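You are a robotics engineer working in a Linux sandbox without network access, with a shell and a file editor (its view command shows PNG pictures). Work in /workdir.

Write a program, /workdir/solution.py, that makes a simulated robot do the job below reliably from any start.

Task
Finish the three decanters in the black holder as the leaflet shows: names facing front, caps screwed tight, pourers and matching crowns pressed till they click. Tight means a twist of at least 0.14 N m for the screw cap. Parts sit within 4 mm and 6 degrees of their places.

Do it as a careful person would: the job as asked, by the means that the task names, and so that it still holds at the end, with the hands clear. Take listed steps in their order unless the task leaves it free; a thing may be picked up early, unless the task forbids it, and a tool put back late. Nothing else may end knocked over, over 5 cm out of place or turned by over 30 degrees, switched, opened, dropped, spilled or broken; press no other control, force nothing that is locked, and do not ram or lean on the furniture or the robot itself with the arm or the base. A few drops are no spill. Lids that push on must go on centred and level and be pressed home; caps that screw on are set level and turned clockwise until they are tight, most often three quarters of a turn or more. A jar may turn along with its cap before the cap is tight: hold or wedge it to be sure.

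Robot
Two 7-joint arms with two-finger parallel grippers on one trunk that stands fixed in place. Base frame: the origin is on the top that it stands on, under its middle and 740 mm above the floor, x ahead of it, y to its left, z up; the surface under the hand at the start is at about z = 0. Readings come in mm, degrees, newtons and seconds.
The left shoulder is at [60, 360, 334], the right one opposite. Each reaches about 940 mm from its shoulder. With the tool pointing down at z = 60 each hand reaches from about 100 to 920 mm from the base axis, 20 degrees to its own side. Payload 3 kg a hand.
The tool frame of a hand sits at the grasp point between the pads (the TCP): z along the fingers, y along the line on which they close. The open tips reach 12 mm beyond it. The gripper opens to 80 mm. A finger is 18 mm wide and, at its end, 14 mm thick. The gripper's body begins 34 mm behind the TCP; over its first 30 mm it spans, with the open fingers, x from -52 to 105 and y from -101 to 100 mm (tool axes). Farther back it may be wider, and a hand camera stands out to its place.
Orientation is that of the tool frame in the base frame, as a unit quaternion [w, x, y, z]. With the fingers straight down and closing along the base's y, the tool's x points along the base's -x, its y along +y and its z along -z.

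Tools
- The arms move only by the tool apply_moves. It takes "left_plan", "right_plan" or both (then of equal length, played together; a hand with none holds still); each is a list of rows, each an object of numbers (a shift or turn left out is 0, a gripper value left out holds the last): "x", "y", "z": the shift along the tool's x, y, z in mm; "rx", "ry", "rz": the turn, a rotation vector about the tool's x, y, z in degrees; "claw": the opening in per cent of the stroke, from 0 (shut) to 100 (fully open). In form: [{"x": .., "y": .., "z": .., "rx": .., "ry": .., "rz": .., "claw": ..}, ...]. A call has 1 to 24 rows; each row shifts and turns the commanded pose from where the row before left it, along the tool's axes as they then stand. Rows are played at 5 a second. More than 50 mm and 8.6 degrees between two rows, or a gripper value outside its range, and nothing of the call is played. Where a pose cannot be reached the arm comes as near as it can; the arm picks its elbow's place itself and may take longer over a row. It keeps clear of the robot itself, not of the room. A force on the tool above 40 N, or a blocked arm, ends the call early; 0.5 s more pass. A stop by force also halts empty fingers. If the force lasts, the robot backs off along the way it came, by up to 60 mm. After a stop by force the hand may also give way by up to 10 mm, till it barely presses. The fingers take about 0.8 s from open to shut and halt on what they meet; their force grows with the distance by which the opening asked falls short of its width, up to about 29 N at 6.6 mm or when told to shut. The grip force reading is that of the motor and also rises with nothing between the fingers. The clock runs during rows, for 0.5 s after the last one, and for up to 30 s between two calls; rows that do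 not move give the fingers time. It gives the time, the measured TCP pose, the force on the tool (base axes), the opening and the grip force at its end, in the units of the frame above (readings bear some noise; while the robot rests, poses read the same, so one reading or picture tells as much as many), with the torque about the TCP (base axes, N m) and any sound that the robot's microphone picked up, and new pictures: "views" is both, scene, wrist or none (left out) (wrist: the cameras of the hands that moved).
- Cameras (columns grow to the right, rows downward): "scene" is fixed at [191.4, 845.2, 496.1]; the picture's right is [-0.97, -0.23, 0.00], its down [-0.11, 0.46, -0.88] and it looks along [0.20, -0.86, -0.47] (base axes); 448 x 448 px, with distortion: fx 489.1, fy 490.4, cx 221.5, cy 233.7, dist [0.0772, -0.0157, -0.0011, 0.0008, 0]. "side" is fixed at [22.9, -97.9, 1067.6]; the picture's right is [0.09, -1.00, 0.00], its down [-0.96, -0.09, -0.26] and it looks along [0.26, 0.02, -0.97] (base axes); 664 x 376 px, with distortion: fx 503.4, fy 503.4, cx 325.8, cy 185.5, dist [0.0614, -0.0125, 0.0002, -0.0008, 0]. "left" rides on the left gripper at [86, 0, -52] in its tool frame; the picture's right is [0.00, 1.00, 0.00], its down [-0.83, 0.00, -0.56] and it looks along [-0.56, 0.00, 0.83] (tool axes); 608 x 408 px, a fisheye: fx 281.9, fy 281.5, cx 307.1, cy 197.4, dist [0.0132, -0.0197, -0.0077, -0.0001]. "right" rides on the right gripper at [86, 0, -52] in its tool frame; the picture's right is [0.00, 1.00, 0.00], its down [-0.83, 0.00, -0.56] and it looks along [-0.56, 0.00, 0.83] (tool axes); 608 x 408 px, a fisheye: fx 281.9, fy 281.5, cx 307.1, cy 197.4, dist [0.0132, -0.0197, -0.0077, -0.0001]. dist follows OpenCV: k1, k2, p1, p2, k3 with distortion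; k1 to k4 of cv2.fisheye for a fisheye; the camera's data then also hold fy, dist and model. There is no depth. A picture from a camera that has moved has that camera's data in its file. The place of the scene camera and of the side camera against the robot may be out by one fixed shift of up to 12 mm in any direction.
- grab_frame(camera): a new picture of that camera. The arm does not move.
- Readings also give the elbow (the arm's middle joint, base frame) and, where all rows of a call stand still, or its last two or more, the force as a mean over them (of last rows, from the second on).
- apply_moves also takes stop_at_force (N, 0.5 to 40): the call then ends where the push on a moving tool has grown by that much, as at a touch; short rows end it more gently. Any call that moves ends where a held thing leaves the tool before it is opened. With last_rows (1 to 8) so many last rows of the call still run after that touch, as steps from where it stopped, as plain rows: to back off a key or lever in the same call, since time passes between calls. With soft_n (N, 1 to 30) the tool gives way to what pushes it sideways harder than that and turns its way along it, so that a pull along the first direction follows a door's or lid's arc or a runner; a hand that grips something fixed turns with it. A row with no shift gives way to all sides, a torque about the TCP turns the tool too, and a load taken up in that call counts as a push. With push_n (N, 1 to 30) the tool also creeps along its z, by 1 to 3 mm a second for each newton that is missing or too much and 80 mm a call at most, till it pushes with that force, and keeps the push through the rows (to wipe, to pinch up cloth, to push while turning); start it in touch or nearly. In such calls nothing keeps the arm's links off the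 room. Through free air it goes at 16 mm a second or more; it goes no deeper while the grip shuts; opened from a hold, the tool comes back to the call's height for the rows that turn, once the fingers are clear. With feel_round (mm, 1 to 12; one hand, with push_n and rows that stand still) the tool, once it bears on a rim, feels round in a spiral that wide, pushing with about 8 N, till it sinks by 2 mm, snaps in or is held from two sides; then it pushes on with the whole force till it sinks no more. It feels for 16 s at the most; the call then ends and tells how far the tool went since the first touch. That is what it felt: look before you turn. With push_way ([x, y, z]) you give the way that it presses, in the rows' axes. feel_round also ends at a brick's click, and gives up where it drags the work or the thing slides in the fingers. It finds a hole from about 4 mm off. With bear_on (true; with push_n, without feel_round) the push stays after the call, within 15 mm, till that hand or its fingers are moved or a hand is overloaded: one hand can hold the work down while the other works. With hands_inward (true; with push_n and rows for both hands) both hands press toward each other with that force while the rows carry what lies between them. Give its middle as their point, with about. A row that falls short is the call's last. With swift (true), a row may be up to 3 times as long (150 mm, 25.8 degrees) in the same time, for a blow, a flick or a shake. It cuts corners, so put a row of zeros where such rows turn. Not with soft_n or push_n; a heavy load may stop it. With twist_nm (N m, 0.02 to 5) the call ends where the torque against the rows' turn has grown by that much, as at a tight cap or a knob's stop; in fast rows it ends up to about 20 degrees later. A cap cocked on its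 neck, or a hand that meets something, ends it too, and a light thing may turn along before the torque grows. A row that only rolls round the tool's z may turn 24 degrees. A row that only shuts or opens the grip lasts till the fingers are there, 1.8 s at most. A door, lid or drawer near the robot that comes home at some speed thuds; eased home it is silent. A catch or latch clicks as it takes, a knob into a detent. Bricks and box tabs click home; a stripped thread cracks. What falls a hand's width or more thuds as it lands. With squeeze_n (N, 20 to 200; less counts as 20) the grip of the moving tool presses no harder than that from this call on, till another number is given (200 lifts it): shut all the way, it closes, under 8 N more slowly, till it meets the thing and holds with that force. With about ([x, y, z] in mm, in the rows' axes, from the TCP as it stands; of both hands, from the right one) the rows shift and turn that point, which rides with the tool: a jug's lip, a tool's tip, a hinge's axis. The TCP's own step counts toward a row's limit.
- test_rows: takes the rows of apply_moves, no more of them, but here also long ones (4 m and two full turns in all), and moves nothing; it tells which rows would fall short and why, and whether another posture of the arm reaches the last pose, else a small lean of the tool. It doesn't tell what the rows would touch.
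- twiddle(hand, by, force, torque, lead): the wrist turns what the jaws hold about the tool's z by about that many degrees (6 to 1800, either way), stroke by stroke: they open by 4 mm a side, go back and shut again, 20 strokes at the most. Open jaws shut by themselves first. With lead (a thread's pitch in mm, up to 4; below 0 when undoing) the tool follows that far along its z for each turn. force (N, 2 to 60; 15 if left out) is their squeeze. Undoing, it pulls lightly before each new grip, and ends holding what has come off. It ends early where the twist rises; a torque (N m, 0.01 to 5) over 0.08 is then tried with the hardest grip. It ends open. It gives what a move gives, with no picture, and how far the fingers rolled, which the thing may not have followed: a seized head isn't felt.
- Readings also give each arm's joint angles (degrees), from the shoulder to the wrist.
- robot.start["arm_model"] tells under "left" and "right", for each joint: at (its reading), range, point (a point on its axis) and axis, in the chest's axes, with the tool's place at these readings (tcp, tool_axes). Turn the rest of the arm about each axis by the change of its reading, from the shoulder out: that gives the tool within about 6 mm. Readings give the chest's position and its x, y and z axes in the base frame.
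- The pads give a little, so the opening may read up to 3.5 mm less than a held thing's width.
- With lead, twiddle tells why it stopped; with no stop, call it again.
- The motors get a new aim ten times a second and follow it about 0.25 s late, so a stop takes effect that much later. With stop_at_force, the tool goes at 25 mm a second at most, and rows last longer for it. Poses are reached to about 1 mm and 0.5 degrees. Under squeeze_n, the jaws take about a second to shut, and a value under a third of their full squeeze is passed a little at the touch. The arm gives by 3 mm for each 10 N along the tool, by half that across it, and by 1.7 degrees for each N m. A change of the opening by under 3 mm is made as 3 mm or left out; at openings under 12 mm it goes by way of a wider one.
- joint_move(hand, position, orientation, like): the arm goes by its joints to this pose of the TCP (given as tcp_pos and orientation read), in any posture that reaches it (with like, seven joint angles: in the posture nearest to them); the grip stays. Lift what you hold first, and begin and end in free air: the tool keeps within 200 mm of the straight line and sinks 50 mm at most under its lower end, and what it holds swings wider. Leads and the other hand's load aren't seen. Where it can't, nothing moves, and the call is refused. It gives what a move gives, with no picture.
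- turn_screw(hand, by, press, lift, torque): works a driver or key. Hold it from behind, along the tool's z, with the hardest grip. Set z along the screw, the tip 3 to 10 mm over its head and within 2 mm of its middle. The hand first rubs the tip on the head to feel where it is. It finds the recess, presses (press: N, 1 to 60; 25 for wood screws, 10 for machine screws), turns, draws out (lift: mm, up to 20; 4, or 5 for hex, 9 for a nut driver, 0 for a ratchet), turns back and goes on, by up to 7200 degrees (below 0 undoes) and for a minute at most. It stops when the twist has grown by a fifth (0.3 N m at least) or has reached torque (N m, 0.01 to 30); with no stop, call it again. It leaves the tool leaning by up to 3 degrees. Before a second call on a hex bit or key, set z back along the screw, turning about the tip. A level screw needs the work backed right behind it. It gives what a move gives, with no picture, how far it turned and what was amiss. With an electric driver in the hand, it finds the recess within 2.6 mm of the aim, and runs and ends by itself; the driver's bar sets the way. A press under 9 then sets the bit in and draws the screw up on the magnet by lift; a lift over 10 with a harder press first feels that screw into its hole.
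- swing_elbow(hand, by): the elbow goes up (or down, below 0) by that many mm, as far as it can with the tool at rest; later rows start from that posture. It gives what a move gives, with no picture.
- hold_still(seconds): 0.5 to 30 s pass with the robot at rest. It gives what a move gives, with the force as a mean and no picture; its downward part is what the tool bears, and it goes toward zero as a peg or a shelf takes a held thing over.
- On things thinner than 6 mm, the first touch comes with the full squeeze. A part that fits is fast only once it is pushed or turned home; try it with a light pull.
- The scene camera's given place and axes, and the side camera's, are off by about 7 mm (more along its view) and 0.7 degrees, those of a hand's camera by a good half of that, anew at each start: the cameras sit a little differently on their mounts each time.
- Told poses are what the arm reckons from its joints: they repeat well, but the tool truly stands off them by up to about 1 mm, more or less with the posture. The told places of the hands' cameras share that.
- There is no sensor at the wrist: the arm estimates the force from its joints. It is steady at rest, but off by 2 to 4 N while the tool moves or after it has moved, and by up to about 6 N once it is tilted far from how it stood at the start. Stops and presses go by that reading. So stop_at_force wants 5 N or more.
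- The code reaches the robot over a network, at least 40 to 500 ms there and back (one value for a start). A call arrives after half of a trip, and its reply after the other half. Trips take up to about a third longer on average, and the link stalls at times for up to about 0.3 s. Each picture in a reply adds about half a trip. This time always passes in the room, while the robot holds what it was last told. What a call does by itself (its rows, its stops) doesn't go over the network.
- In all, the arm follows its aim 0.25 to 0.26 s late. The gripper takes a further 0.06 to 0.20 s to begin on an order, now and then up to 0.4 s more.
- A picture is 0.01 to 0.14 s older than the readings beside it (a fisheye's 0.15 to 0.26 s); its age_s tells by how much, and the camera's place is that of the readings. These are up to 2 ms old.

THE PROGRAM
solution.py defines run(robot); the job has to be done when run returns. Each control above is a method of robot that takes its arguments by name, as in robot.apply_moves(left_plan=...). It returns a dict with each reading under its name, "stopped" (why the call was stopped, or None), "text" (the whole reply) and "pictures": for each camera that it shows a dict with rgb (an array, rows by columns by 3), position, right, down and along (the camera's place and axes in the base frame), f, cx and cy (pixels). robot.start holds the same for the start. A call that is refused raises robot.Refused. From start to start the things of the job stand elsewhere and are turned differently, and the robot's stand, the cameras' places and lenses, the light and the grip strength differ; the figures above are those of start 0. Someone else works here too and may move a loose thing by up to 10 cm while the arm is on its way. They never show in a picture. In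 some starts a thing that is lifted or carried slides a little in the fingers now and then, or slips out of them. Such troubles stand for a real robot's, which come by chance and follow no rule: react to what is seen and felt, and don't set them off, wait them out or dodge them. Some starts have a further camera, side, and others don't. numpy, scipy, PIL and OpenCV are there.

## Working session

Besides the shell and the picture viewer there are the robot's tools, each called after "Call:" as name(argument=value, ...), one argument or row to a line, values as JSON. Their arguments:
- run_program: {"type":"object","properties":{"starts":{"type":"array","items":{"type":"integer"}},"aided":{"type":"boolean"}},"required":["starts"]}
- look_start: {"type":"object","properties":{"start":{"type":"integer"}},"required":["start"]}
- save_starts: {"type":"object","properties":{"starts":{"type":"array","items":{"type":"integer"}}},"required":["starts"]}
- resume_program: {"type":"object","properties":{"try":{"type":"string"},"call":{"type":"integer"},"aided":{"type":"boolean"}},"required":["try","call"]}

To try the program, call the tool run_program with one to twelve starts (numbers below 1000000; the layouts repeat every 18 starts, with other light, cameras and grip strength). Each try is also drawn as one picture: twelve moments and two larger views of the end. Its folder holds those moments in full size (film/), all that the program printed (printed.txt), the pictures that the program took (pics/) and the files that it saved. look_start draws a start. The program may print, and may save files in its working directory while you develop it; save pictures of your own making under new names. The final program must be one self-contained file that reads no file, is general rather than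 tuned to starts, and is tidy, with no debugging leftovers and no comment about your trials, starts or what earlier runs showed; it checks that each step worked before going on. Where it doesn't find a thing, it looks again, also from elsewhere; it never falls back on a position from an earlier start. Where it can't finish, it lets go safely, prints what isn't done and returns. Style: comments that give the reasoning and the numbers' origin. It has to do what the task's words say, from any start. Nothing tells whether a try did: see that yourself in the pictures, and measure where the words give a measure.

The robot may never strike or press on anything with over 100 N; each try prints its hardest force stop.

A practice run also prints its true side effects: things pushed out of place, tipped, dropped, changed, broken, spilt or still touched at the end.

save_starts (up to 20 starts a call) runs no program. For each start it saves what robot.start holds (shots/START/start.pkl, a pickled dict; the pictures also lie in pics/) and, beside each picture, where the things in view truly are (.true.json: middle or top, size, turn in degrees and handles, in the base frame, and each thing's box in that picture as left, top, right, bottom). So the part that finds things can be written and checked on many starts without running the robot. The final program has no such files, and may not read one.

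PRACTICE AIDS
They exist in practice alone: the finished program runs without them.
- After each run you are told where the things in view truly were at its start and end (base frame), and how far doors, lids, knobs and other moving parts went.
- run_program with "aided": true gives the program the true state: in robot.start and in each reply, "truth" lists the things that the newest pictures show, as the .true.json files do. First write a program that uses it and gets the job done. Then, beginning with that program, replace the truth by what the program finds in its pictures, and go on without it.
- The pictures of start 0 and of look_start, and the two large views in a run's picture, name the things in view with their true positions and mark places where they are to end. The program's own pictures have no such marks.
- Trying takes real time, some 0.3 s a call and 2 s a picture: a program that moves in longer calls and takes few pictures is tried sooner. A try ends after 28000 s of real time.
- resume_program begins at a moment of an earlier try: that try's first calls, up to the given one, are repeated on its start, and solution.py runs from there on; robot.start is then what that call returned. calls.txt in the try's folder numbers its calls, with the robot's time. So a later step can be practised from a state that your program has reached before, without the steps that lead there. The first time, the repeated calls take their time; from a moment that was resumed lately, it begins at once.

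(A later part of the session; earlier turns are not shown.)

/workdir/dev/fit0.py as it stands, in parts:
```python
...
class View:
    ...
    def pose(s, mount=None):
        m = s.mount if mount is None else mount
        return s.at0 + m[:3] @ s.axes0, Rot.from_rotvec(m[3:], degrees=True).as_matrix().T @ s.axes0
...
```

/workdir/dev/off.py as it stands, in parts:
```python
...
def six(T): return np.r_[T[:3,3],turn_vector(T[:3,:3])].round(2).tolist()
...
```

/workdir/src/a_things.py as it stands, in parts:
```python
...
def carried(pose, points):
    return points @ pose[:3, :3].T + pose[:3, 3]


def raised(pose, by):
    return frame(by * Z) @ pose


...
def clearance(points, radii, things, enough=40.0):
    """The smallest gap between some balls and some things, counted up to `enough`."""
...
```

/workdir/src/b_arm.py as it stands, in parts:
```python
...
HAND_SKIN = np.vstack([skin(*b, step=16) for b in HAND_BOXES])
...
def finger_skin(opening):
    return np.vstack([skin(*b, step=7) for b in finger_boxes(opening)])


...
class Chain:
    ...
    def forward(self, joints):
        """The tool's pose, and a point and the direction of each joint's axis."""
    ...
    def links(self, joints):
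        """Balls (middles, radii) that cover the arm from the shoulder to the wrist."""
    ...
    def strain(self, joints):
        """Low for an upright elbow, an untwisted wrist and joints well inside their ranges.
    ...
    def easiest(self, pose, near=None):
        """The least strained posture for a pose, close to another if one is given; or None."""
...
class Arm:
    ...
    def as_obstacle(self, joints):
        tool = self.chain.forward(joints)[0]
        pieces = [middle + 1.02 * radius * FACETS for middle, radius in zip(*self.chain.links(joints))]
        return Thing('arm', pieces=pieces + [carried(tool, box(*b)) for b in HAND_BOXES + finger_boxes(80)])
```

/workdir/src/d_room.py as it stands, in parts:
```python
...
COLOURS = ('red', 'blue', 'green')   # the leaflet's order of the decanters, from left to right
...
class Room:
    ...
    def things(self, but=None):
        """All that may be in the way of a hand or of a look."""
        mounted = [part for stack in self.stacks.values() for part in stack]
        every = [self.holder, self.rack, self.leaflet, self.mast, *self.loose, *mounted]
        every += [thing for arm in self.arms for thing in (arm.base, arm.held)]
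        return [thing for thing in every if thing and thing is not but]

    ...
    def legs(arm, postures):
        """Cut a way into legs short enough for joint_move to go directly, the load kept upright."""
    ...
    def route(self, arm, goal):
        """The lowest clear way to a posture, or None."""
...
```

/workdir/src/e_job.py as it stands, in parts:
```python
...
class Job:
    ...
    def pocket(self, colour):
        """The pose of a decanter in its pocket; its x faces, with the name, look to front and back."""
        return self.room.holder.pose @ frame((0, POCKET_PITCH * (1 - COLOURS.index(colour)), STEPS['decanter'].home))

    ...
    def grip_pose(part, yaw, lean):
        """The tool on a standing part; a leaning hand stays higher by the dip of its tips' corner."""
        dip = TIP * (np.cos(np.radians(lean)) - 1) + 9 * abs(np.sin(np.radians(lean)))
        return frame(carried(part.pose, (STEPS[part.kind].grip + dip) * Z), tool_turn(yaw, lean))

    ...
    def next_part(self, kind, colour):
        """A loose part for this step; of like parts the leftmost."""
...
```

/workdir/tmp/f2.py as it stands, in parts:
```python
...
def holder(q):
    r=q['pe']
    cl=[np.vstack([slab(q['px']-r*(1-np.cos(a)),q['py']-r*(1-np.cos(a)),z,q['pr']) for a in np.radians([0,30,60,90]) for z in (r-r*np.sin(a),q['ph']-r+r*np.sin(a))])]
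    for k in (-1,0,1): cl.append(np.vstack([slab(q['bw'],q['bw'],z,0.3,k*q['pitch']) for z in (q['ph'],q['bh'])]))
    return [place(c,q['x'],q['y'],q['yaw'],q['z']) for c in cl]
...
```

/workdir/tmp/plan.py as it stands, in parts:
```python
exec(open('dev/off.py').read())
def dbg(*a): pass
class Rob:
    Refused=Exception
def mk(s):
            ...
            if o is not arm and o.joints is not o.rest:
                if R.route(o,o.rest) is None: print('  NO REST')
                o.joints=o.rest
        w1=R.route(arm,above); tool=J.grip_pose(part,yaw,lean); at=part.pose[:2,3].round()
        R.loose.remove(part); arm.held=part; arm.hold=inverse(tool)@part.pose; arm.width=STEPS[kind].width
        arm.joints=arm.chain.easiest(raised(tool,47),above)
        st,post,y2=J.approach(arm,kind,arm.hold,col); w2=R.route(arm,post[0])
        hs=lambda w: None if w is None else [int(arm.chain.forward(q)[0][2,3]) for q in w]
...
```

```bash
cd /workdir && cat > tmp/why.py <<'E'
def who(R,arm,q,extra):
    th=[t for t in R.things() if t is not arm.held]+R.walls+[o.as_obstacle(o.rest) for o in R.arms if o is not arm]
    tool=arm.chain.forward(q)[0]
    a=sorted((round(clearance(*arm.chain.links(q),[t],80)),t.kind) for t in th if t is not arm.base)[0]
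    b=sorted((round(clearance(carried(tool,HAND_SKIN),0,[t],80)),t.kind) for t in th)[0]
    c=sorted((round(clearance(carried(tool,extra),0,[t],80)),t.kind) for t in th)[0]
    return tool[:3,3].round().tolist(),q.round().astype(int).tolist(),a,b,c
def why(R,arm,goal):
    extra=finger_skin(arm.width)
    if arm.held: extra=np.vstack([extra,carried(arm.hold,np.vstack(arm.held.pieces))])
    print('     from',who(R,arm,arm.joints,extra)); print('     to',who(R,arm,goal,extra))
    for h in (200,300,410):
        over=[q if arm.chain.forward(q)[0][2,3]>h-10 else arm.chain.easiest(raised(arm.chain.forward(q)[0],h-arm.chain.forward(q)[0][2,3]),q) for q in (arm.joints,goal)]
        if any(o is None for o in over): print('     ',h,'no ik'); continue
        way=R.legs(arm,[arm.joints,*over,goal])
        ws=[who(R,arm,q,extra) for a,b in zip(way,way[1:]) for q in np.linspace(a,b,6)]
        print('     ',h,min(ws,key=lambda w:min(w[2][0],w[3][0],w[4][0])))
E
python3 - <<'E'
s=open('/workdir/tmp/plan.py').read()
s=s.replace("def dbg(*a): pass","def dbg(*a): pass\nexec(open('tmp/why.py').read())")
s=s.replace("w1=R.route(arm,above);","w1=R.route(arm,above); (w1 is None) and why(R,arm,above);")
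s=s.replace("w2=R.route(arm,post[0])","w2=R.route(arm,post[0]); (w2 is None) and why(R,arm,post[0])")
s=s.replace("print('  NO REST')","print('  NO REST'); why(R,o,o.rest)")
open('/workdir/tmp/plan.py','w').write(s)
E
(python3 tmp/plan.py 4 5 > tmp/o1 2>&1 & python3 tmp/plan.py 9 12 > tmp/o2 2>&1; wait); cat tmp/o1 tmp/o2 | grep -A1 -E '^     |start' | cut -c1-170
```

```text
start 4
     from ([476.0, 349.0, 173.0], [60, 51, -1, 70, 1, 38, -181], (80, 'arm'), (67, 'leaflet'), (48, 'collar'))
     to ([295.0, 172.0, 181.0], [59, 26, 5, 103, 6, 69, 21], (80, 'arm'), (70, 'decanter'), (24, 'holder'))
      200 ([349.0, 227.0, 193.0], [68, 37, -3, 84, -6, 76, -24], (57, 'mast'), (80, 'arm'), (-24, 'decanter'))
      300 ([450.0, 333.0, 294.0], [65, 41, -4, 69, -5, 56, -150], (14, 'arm'), (80, 'arm'), (68, 'decanter'))
      410 ([464.0, 341.0, 407.0], [62, 44, -3, 48, -2, 71, -166], (-59, 'arm'), (28, 'arm'), (80, 'arm'))
  red decanter [476. 349.] r yaw 240 lean -20 (1.37, 40, 40, [60, 56, -1, 70, 1, 35, -181]) seat 0.1 [465, 191] None
     from ([312.0, 347.0, 172.0], [64, 46, 6, 75, 6, 59, 95], (54, 'arm'), (80, 'arm'), (78, 'holder'))
     to ([295.0, -52.0, 180.0], [52, -9, 3, 153, -9, 43, -37], (74, 'fixture'), (75, 'decanter'), (24, 'holder'))
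      200 ([338.0, 165.0, 225.0], [57, 19, 4, 107, 4, 62, 25], (78, 'fixture'), (80, 'arm'), (-16, 'decanter'))
      300 ([318.0, 316.0, 310.0], [64, 34, 5, 73, 6, 74, 83], (13, 'arm'), (80, 'arm'), (80, 'arm'))
      410 ([328.0, 285.0, 438.0], [63, 32, 3, 57, 6, 93, 70], (-25, 'arm'), (15, 'arm'), (80, 'arm'))
  green decanter [312. 347.] r yaw 330 lean -10 (0.38, 40, 40, [63, 50, 8, 75, 5, 54, 95]) seat 0.0 [216, 190] None
--
     from ([295.0, 60.0, 202.0], [141, 1, -80, 140, 1, 40, -51], (65, 'fixture'), (80, 'arm'), (46, 'decanter'))
     to ([420.0, -380.0, 604.0], [-3, -30, 0, 108, 0, 102, -3], (43, 'fixture'), (57, 'fixture'), (80, 'arm'))
      200 ([494.0, -244.0, 475.0], [40, -21, -24, 117, 0, 84, -17], (15, 'fixture'), (80, 'arm'), (80, 'arm'))
      300 ([470.0, -182.0, 472.0], [53, -23, -25, 120, -7, 81, -20], (7, 'fixture'), (80, 'arm'), (80, 'arm'))
      410 ([401.0, -56.0, 471.0], [83, -24, -34, 118, -12, 81, -28], (-8, 'fixture'), (80, 'arm'), (80, 'arm'))
  collar [379.  69.] l yaw 180 lean 10 (1.43, 13, 8, [29, 25, 11, 143, 4, 21, -145]) seat 0.1 [338, 80] [199, 196, 199, 195, 183]
--
start 5
  red decanter [433. 359.] l yaw 315 lean -10 (0.77, 24, 40, [-7, -2, 9, 156, -12, 34, -33]) seat 0.2 [392, 190] [299, 300, 299, 180]
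--
     from ([295.0, -40.0, 203.0], [68, -4, -10, 146, 15, 35, -77], (80, 'arm'), (80, 'arm'), (46, 'decanter'))
     to ([200.0, -248.0, 79.0], [48, 39, 30, 109, -30, 40, -189], (23, 'arm'), (16, 'base'), (53, 'rack'))
      200 ([200.0, -248.0, 200.0], [35, 30, 46, 109, -26, 53, -191], (23, 'arm'), (-29, 'arm'), (65, 'base'))
      300 ([208.0, -259.0, 216.0], [37, 29, 44, 106, -24, 54, -193], (28, 'arm'), (-26, 'arm'), (54, 'arm'))
      410 ([213.0, -273.0, 213.0], [38, 32, 44, 102, -26, 56, -191], (27, 'arm'), (-23, 'arm'), (53, 'arm'))
     from ([200.0, -248.0, 61.0], [50, 41, 28, 109, -30, 38, -189], (23, 'arm'), (16, 'base'), (38, 'rack'))
     to ([295.0, -152.0, 182.0], [63, 14, 3, 124, -1, 42, -137], (80, 'arm'), (72, 'decanter'), (24, 'decanter'))
      200 ([201.0, -251.0, 173.0], [38, 32, 42, 109, -27, 50, -191], (24, 'arm'), (-29, 'arm'), (68, 'base'))
      300 ([208.0, -261.0, 209.0], [38, 30, 43, 106, -24, 54, -193], (29, 'arm'), (-25, 'arm'), (62, 'arm'))
      410 ([218.0, -275.0, 204.0], [41, 32, 41, 102, -25, 54, -192], (30, 'arm'), (-18, 'arm'), (63, 'base'))
  collar [ 200. -248.] l yaw 75 lean 0 (1.15, 16, 9, [54, 46, 23, 107, -30, 34, -189]) seat 0.0 None None
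--
start 9
  red decanter [472. 418.] l yaw 330 lean -20 (1.99, 40, 40, [-3, 8, -1, 142, -15, 48, -23]) seat 0.7 [191] [181]
--
     from ([307.0, 311.0, 172.0], [67, 45, 2, 72, 2, 71, 23], (45, 'mast'), (80, 'arm'), (53, 'holder'))
     to ([295.0, -52.0, 180.0], [54, -8, 0, 151, -6, 45, -23], (76, 'fixture'), (75, 'decanter'), (24, 'holder'))
      200 ([321.0, 28.0, 218.0], [58, 0, -1, 135, -5, 54, -14], (79, 'fixture'), (80, 'arm'), (-19, 'decanter'))
      300 ([318.0, 283.0, 313.0], [67, 34, 0, 70, 3, 85, 18], (16, 'arm'), (80, 'arm'), (79, 'decanter'))
      410 no ik
  green decanter [307. 311.] r yaw 45 lean -10 (0.34, 40, 40, [67, 49, 3, 73, 2, 67, 23]) seat 0.0 [212, 190] None
     from ([295.0, -52.0, 200.0], [56, -11, -2, 151, -7, 49, -23], (66, 'fixture'), (80, 'arm'), (43, 'decanter'))
     to ([54.0, 151.0, 82.0], [37, 32, 46, 132, 14, 31, 67], (30, 'mast'), (18, 'mast'), (55, 'collar'))
      200 ([54.0, 151.0, 200.0], [33, 12, 51, 132, 28, 48, 63], (8, 'mast'), (-17, 'arm'), (65, 'arm'))
      300 ([67.0, 157.0, 259.0], [31, 5, 51, 127, 31, 58, 64], (10, 'mast'), (-29, 'arm'), (19, 'arm'))
      410 ([83.0, 171.0, 292.0], [45, 4, 34, 121, 28, 65, 68], (21, 'mast'), (-40, 'arm'), (3, 'arm'))
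     from ([54.0, 151.0, 64.0], [38, 35, 44, 132, 12, 29, 67], (30, 'mast'), (18, 'mast'), (60, 'mast'))
     to ([295.0, 172.0, 185.0], [50, 30, 13, 97, 11, 78, 31], (73, 'fixture'), (59, 'decanter'), (24, 'decanter'))
      200 ([54.0, 151.0, 200.0], [33, 12, 51, 132, 28, 48, 63], (8, 'mast'), (-17, 'arm'), (72, 'arm'))
      300 ([69.0, 159.0, 257.0], [31, 5, 51, 127, 30, 58, 64], (12, 'mast'), (-29, 'arm'), (26, 'arm'))
      410 ([86.0, 173.0, 288.0], [46, 5, 34, 121, 27, 64, 68], (23, 'mast'), (-41, 'arm'), (12, 'arm'))
  collar [ 54. 151.] r yaw 0 lean -30 (4.39, 13, 8, [42, 42, 40, 130, 9, 24, 67]) seat 0.1 None None
--
start 12
     from ([155.0, 180.0, 172.0], [65, 13, 14, 130, 11, 36, -81], (23, 'mast'), (33, 'arm'), (77, 'base'))
     to ([295.0, -40.0, 180.0], [60, -6, -6, 149, -4, 47, -189], (80, 'arm'), (59, 'decanter'), (24, 'holder'))
      200 ([259.0, 52.0, 200.0], [40, 0, 23, 139, 6, 49, -149], (80, 'arm'), (80, 'arm'), (-13, 'decanter'))
      300 ([155.0, 180.0, 300.0], [42, 1, 36, 124, 11, 53, -79], (12, 'mast'), (32, 'arm'), (51, 'arm'))
      410 ([155.0, 180.0, 410.0], [68, -4, 8, 113, 11, 69, -77], (6, 'mast'), (80, 'arm'), (46, 'arm'))
  blue decanter [155. 180.] r yaw 150 lean 10 (1.06, 21, 40, [64, 19, 15, 130, 10, 29, -81]) seat 0.6 [190] None
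--
     from ([180.0, -144.0, 61.0], [76, 24, 1, 133, -1, 23, 77], (21, 'mast'), (36, 'decanter'), (56, 'holder'))
     to ([295.0, -152.0, 182.0], [67, 14, -1, 124, 0, 42, -127], (80, 'arm'), (72, 'decanter'), (24, 'decanter'))
      200 ([180.0, -144.0, 200.0], [73, 6, 4, 133, -1, 41, 77], (9, 'mast'), (21, 'arm'), (80, 'arm'))
      300 ([180.0, -144.0, 300.0], [85, -3, -8, 127, -1, 56, 77], (5, 'mast'), (32, 'arm'), (80, 'arm'))
      410 ([180.0, -144.0, 410.0], [80, -8, -4, 116, -1, 72, 77], (3, 'mast'), (79, 'arm'), (80, 'arm'))
  collar [ 180. -144.] l yaw 0 lean 0 (0.37, 20, 9, [76, 31, 0, 131, -1, 18, 77]) seat 0.0 [387, 149, 78] None
     from ([295.0, -152.0, 202.0], [67, 12, -2, 123, 1, 44, -37], (80, 'arm'), (80, 'arm'), (46, 'decanter'))
     to ([245.0, -315.0, 95.0], [40, 49, 38, 97, -36, 39, -191], (44, 'arm'), (19, 'base'), (54, 'cap'))
      200 ([239.0, -299.0, 183.0], [35, 40, 46, 99, -32, 49, -176], (40, 'arm'), (5, 'arm'), (57, 'base'))
      300 ([236.0, -286.0, 260.0], [36, 31, 46, 97, -25, 60, -162], (61, 'arm'), (-6, 'arm'), (42, 'arm'))
      410 ([216.0, -290.0, 324.0], [54, 26, 31, 87, -21, 74, -153], (71, 'arm'), (-26, 'arm'), (21, 'arm'))
     from ([245.0, -315.0, 77.0], [42, 51, 37, 96, -37, 37, -191], (44, 'arm'), (19, 'base'), (35, 'rack'))
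     to ([295.0, 72.0, 196.0], [51, -13, -3, 154, 7, 47, 29], (80, 'arm'), (80, 'arm'), (24, 'decanter'))
      200 ([283.0, -160.0, 167.0], [45, 17, 24, 125, -24, 38, -98], (80, 'arm'), (54, 'decanter'), (-6, 'decanter'))
      300 ([239.0, -296.0, 284.0], [29, 33, 54, 97, -29, 57, -178], (79, 'arm'), (0, 'arm'), (64, 'arm'))
      410 ([231.0, -283.0, 376.0], [33, 23, 52, 91, -22, 69, -165], (61, 'arm'), (18, 'arm'), (54, 'arm'))
  pourer [ 245. -315.] l yaw 75 lean -10 (1.72, 19, 9, [45, 55, 32, 94, -37, 33, -191]) seat 0.1 None None
--
     from ([295.0, -40.0, 217.0], [54, 4, 9, 129, -11, 65, -21], (80, 'arm'), (80, 'arm'), (48, 'pourer'))
     to ([245.0, -425.0, 96.0], [46, 68, 45, 70, -43, 41, -193], (14, 'arm'), (16, 'base'), (47, 'cap'))
      200 ([228.0, -371.0, 188.0], [45, 49, 42, 83, -35, 53, -159], (-7, 'arm'), (-13, 'base'), (35, 'base'))
      300 ([214.0, -374.0, 265.0], [50, 43, 40, 77, -31, 63, -161], (20, 'arm'), (-31, 'base'), (20, 'base'))
      410 ([245.0, -425.0, 410.0], [49, 54, 59, 48, -38, 75, -197], (-3, 'arm'), (58, 'base'), (71, 'base'))
     from ([245.0, -425.0, 78.0], [47, 70, 44, 69, -44, 41, -193], (27, 'arm'), (16, 'base'), (35, 'rack'))
     to ([295.0, -152.0, 197.0], [55, 19, 7, 112, 14, 64, 39], (80, 'arm'), (72, 'pourer'), (24, 'decanter'))
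      200 ([214.0, -380.0, 157.0], [57, 47, 29, 84, -38, 46, -138], (-39, 'arm'), (-49, 'base'), (37, 'base'))
      300 ([216.0, -386.0, 261.0], [55, 41, 33, 80, -35, 56, -141], (-1, 'arm'), (-31, 'base'), (41, 'base'))
      410 ([245.0, -425.0, 410.0], [49, 54, 59, 48, -38, 75, -197], (-3, 'arm'), (58, 'base'), (80, 'arm'))
  pourer [ 245. -425.] l yaw 75 lean -20 (3.91, 14, 9, [48, 76, 44, 65, -47, 39, -193]) seat 0.1 None None
```

```bash
cd /workdir && cat > tmp/p3.py <<'E'
__name__='x'
exec(open('tmp/plan.py').read())
for s,xy in ((3,(448,-38)),(5,(193,-19)),(11,(424,64)),(12,(491,4)),(15,(455,-1))):
    J,R=mk(s)
    for c in COLOURS:
        p=J.next_part('decanter',c); R.loose.remove(p); p.pose=J.pocket(c); R.stacks[c].append(p)
    part=min(R.loose,key=lambda p:np.linalg.norm(p.pose[:2,3]-xy)); R.loose.remove(part)
    print(s,xy,'leaflet',six(R.leaflet.pose),'c',R.holder.pose[1,3])
    fingers=finger_skin(62); fingers=fingers[fingers[:,2]<7]; th=R.things()+[R.table]
    res=[]
    for yaw in range(0,360,5):
        for lean in range(-40,41,5):
            tool=J.grip_pose(part,yaw,lean)
            g=clearance(carried(tool,HAND_SKIN),0,th)
            if g>-8: res.append((round(g),yaw,lean))
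    for g,yaw,lean in sorted(res)[::-1][:4]:
        tool=J.grip_pose(part,yaw,lean)
        print('  ',g,yaw,lean,[(None if (q:=a.chain.easiest(tool)) is None else (round(a.chain.strain(q)[0],1),who(R,a,q,fingers)[2:])) for a in R.arms])
E
python3 tmp/p3.py | sed 's/np.float64//g'
```

```text
3 (448, -38) leaflet [512.01, -15.68, 0.0, 0.0, 0.0, 1.0] c 60.0
   7 335 20 [((0.0), ((-19, 'decanter'), (7, 'decanter'), (17, 'crown'))), ((0.2), ((-19, 'decanter'), (7, 'decanter'), (17, 'crown')))]
   4 340 10 [((0.0), ((8, 'decanter'), (4, 'crown'), (15, 'crown'))), ((0.1), ((-1, 'decanter'), (4, 'crown'), (15, 'crown')))]
   4 335 15 [((0.0), ((-3, 'decanter'), (4, 'leaflet'), (17, 'crown'))), ((0.1), ((-9, 'decanter'), (4, 'leaflet'), (17, 'crown')))]
   4 165 -25 [((0.1), ((-27, 'decanter'), (4, 'crown'), (12, 'collar'))), ((0.3), ((-35, 'decanter'), (4, 'crown'), (12, 'collar')))]
5 (193, -19) leaflet [459.13, 88.98, 0.0, 0.0, 0.0, 3.0] c -40.0
   15 25 5 [((0.0), ((6, 'mast'), (15, 'decanter'), (30, 'holder'))), ((0.9), ((29, 'mast'), (15, 'decanter'), (30, 'holder')))]
   10 30 5 [((0.1), ((-1, 'mast'), (10, 'decanter'), (26, 'holder'))), ((0.9), ((29, 'mast'), (10, 'decanter'), (26, 'holder')))]
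   9 35 5 [((0.2), ((-8, 'mast'), (9, 'decanter'), (22, 'holder'))), ((0.9), ((29, 'mast'), (9, 'decanter'), (22, 'holder')))]
   9 20 0 [((0.0), ((23, 'mast'), (9, 'mast'), (32, 'holder'))), ((0.5), ((37, 'mast'), (9, 'mast'), (32, 'holder')))]
11 (424, 64) leaflet [501.0, 41.0, 0.0, 0.0, 0.0, 0.0] c -40.0
   11 25 5 [((0.0), ((9, 'decanter'), (11, 'decanter'), (43, 'leaflet'))), ((0.0), ((12, 'decanter'), (11, 'decanter'), (43, 'leaflet')))]
   9 25 0 [((0.0), ((17, 'decanter'), (9, 'leaflet'), (43, 'leaflet'))), ((0.0), ((17, 'decanter'), (9, 'leaflet'), (43, 'leaflet')))]
   8 0 -15 [((0.0), ((45, 'leaflet'), (8, 'leaflet'), (58, 'leaflet'))), ((0.0), ((45, 'leaflet'), (8, 'leaflet'), (58, 'leaflet')))]
   7 355 -15 [((0.0), ((45, 'leaflet'), (7, 'leaflet'), (53, 'leaflet'))), ((0.0), ((45, 'leaflet'), (7, 'leaflet'), (53, 'leaflet')))]
12 (491, 4) leaflet [534.0, -20.0, 0.0, 0.0, 0.0, 0.0] c -40.0
   15 190 -40 [((0.5), ((-48, 'decanter'), (19, 'decanter'), (24, 'leaflet'))), ((2.5), ((-57, 'decanter'), (19, 'decanter'), (24, 'leaflet')))]
   15 185 -40 [((0.5), ((-57, 'decanter'), (23, 'leaflet'), (28, 'leaflet'))), ((1.3), ((-62, 'decanter'), (23, 'leaflet'), (28, 'leaflet')))]
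   15 180 -40 [((0.8), ((-62, 'decanter'), (24, 'leaflet'), (32, 'leaflet'))), ((0.6), ((-62, 'decanter'), (24, 'leaflet'), (32, 'leaflet')))]
   15 175 -40 [((1.6), ((-66, 'decanter'), (23, 'leaflet'), (28, 'leaflet'))), ((0.5), ((-64, 'decanter'), (23, 'leaflet'), (28, 'leaflet')))]
15 (455, -1) leaflet [527.01, 49.32, 0.0, 0.0, 0.0, 1.0] c 60.0
   13 170 -25 [((0.2), ((-41, 'decanter'), (13, 'crown'), (28, 'crown'))), ((0.3), ((-34, 'decanter'), (13, 'crown'), (28, 'crown')))]
   11 340 10 [((0.0), ((-2, 'decanter'), (11, 'holder'), (32, 'crown'))), ((0.1), ((2, 'decanter'), (11, 'holder'), (32, 'crown')))]
   11 175 -25 [((0.2), ((-38, 'decanter'), (11, 'crown'), (26, 'crown'))), ((0.3), ((-38, 'decanter'), (11, 'crown'), (26, 'crown')))]
   10 340 5 [((0.0), ((16, 'decanter'), (10, 'crown'), (31, 'crown'))), ((0.0), ((16, 'decanter'), (10, 'crown'), (31, 'crown')))]
```

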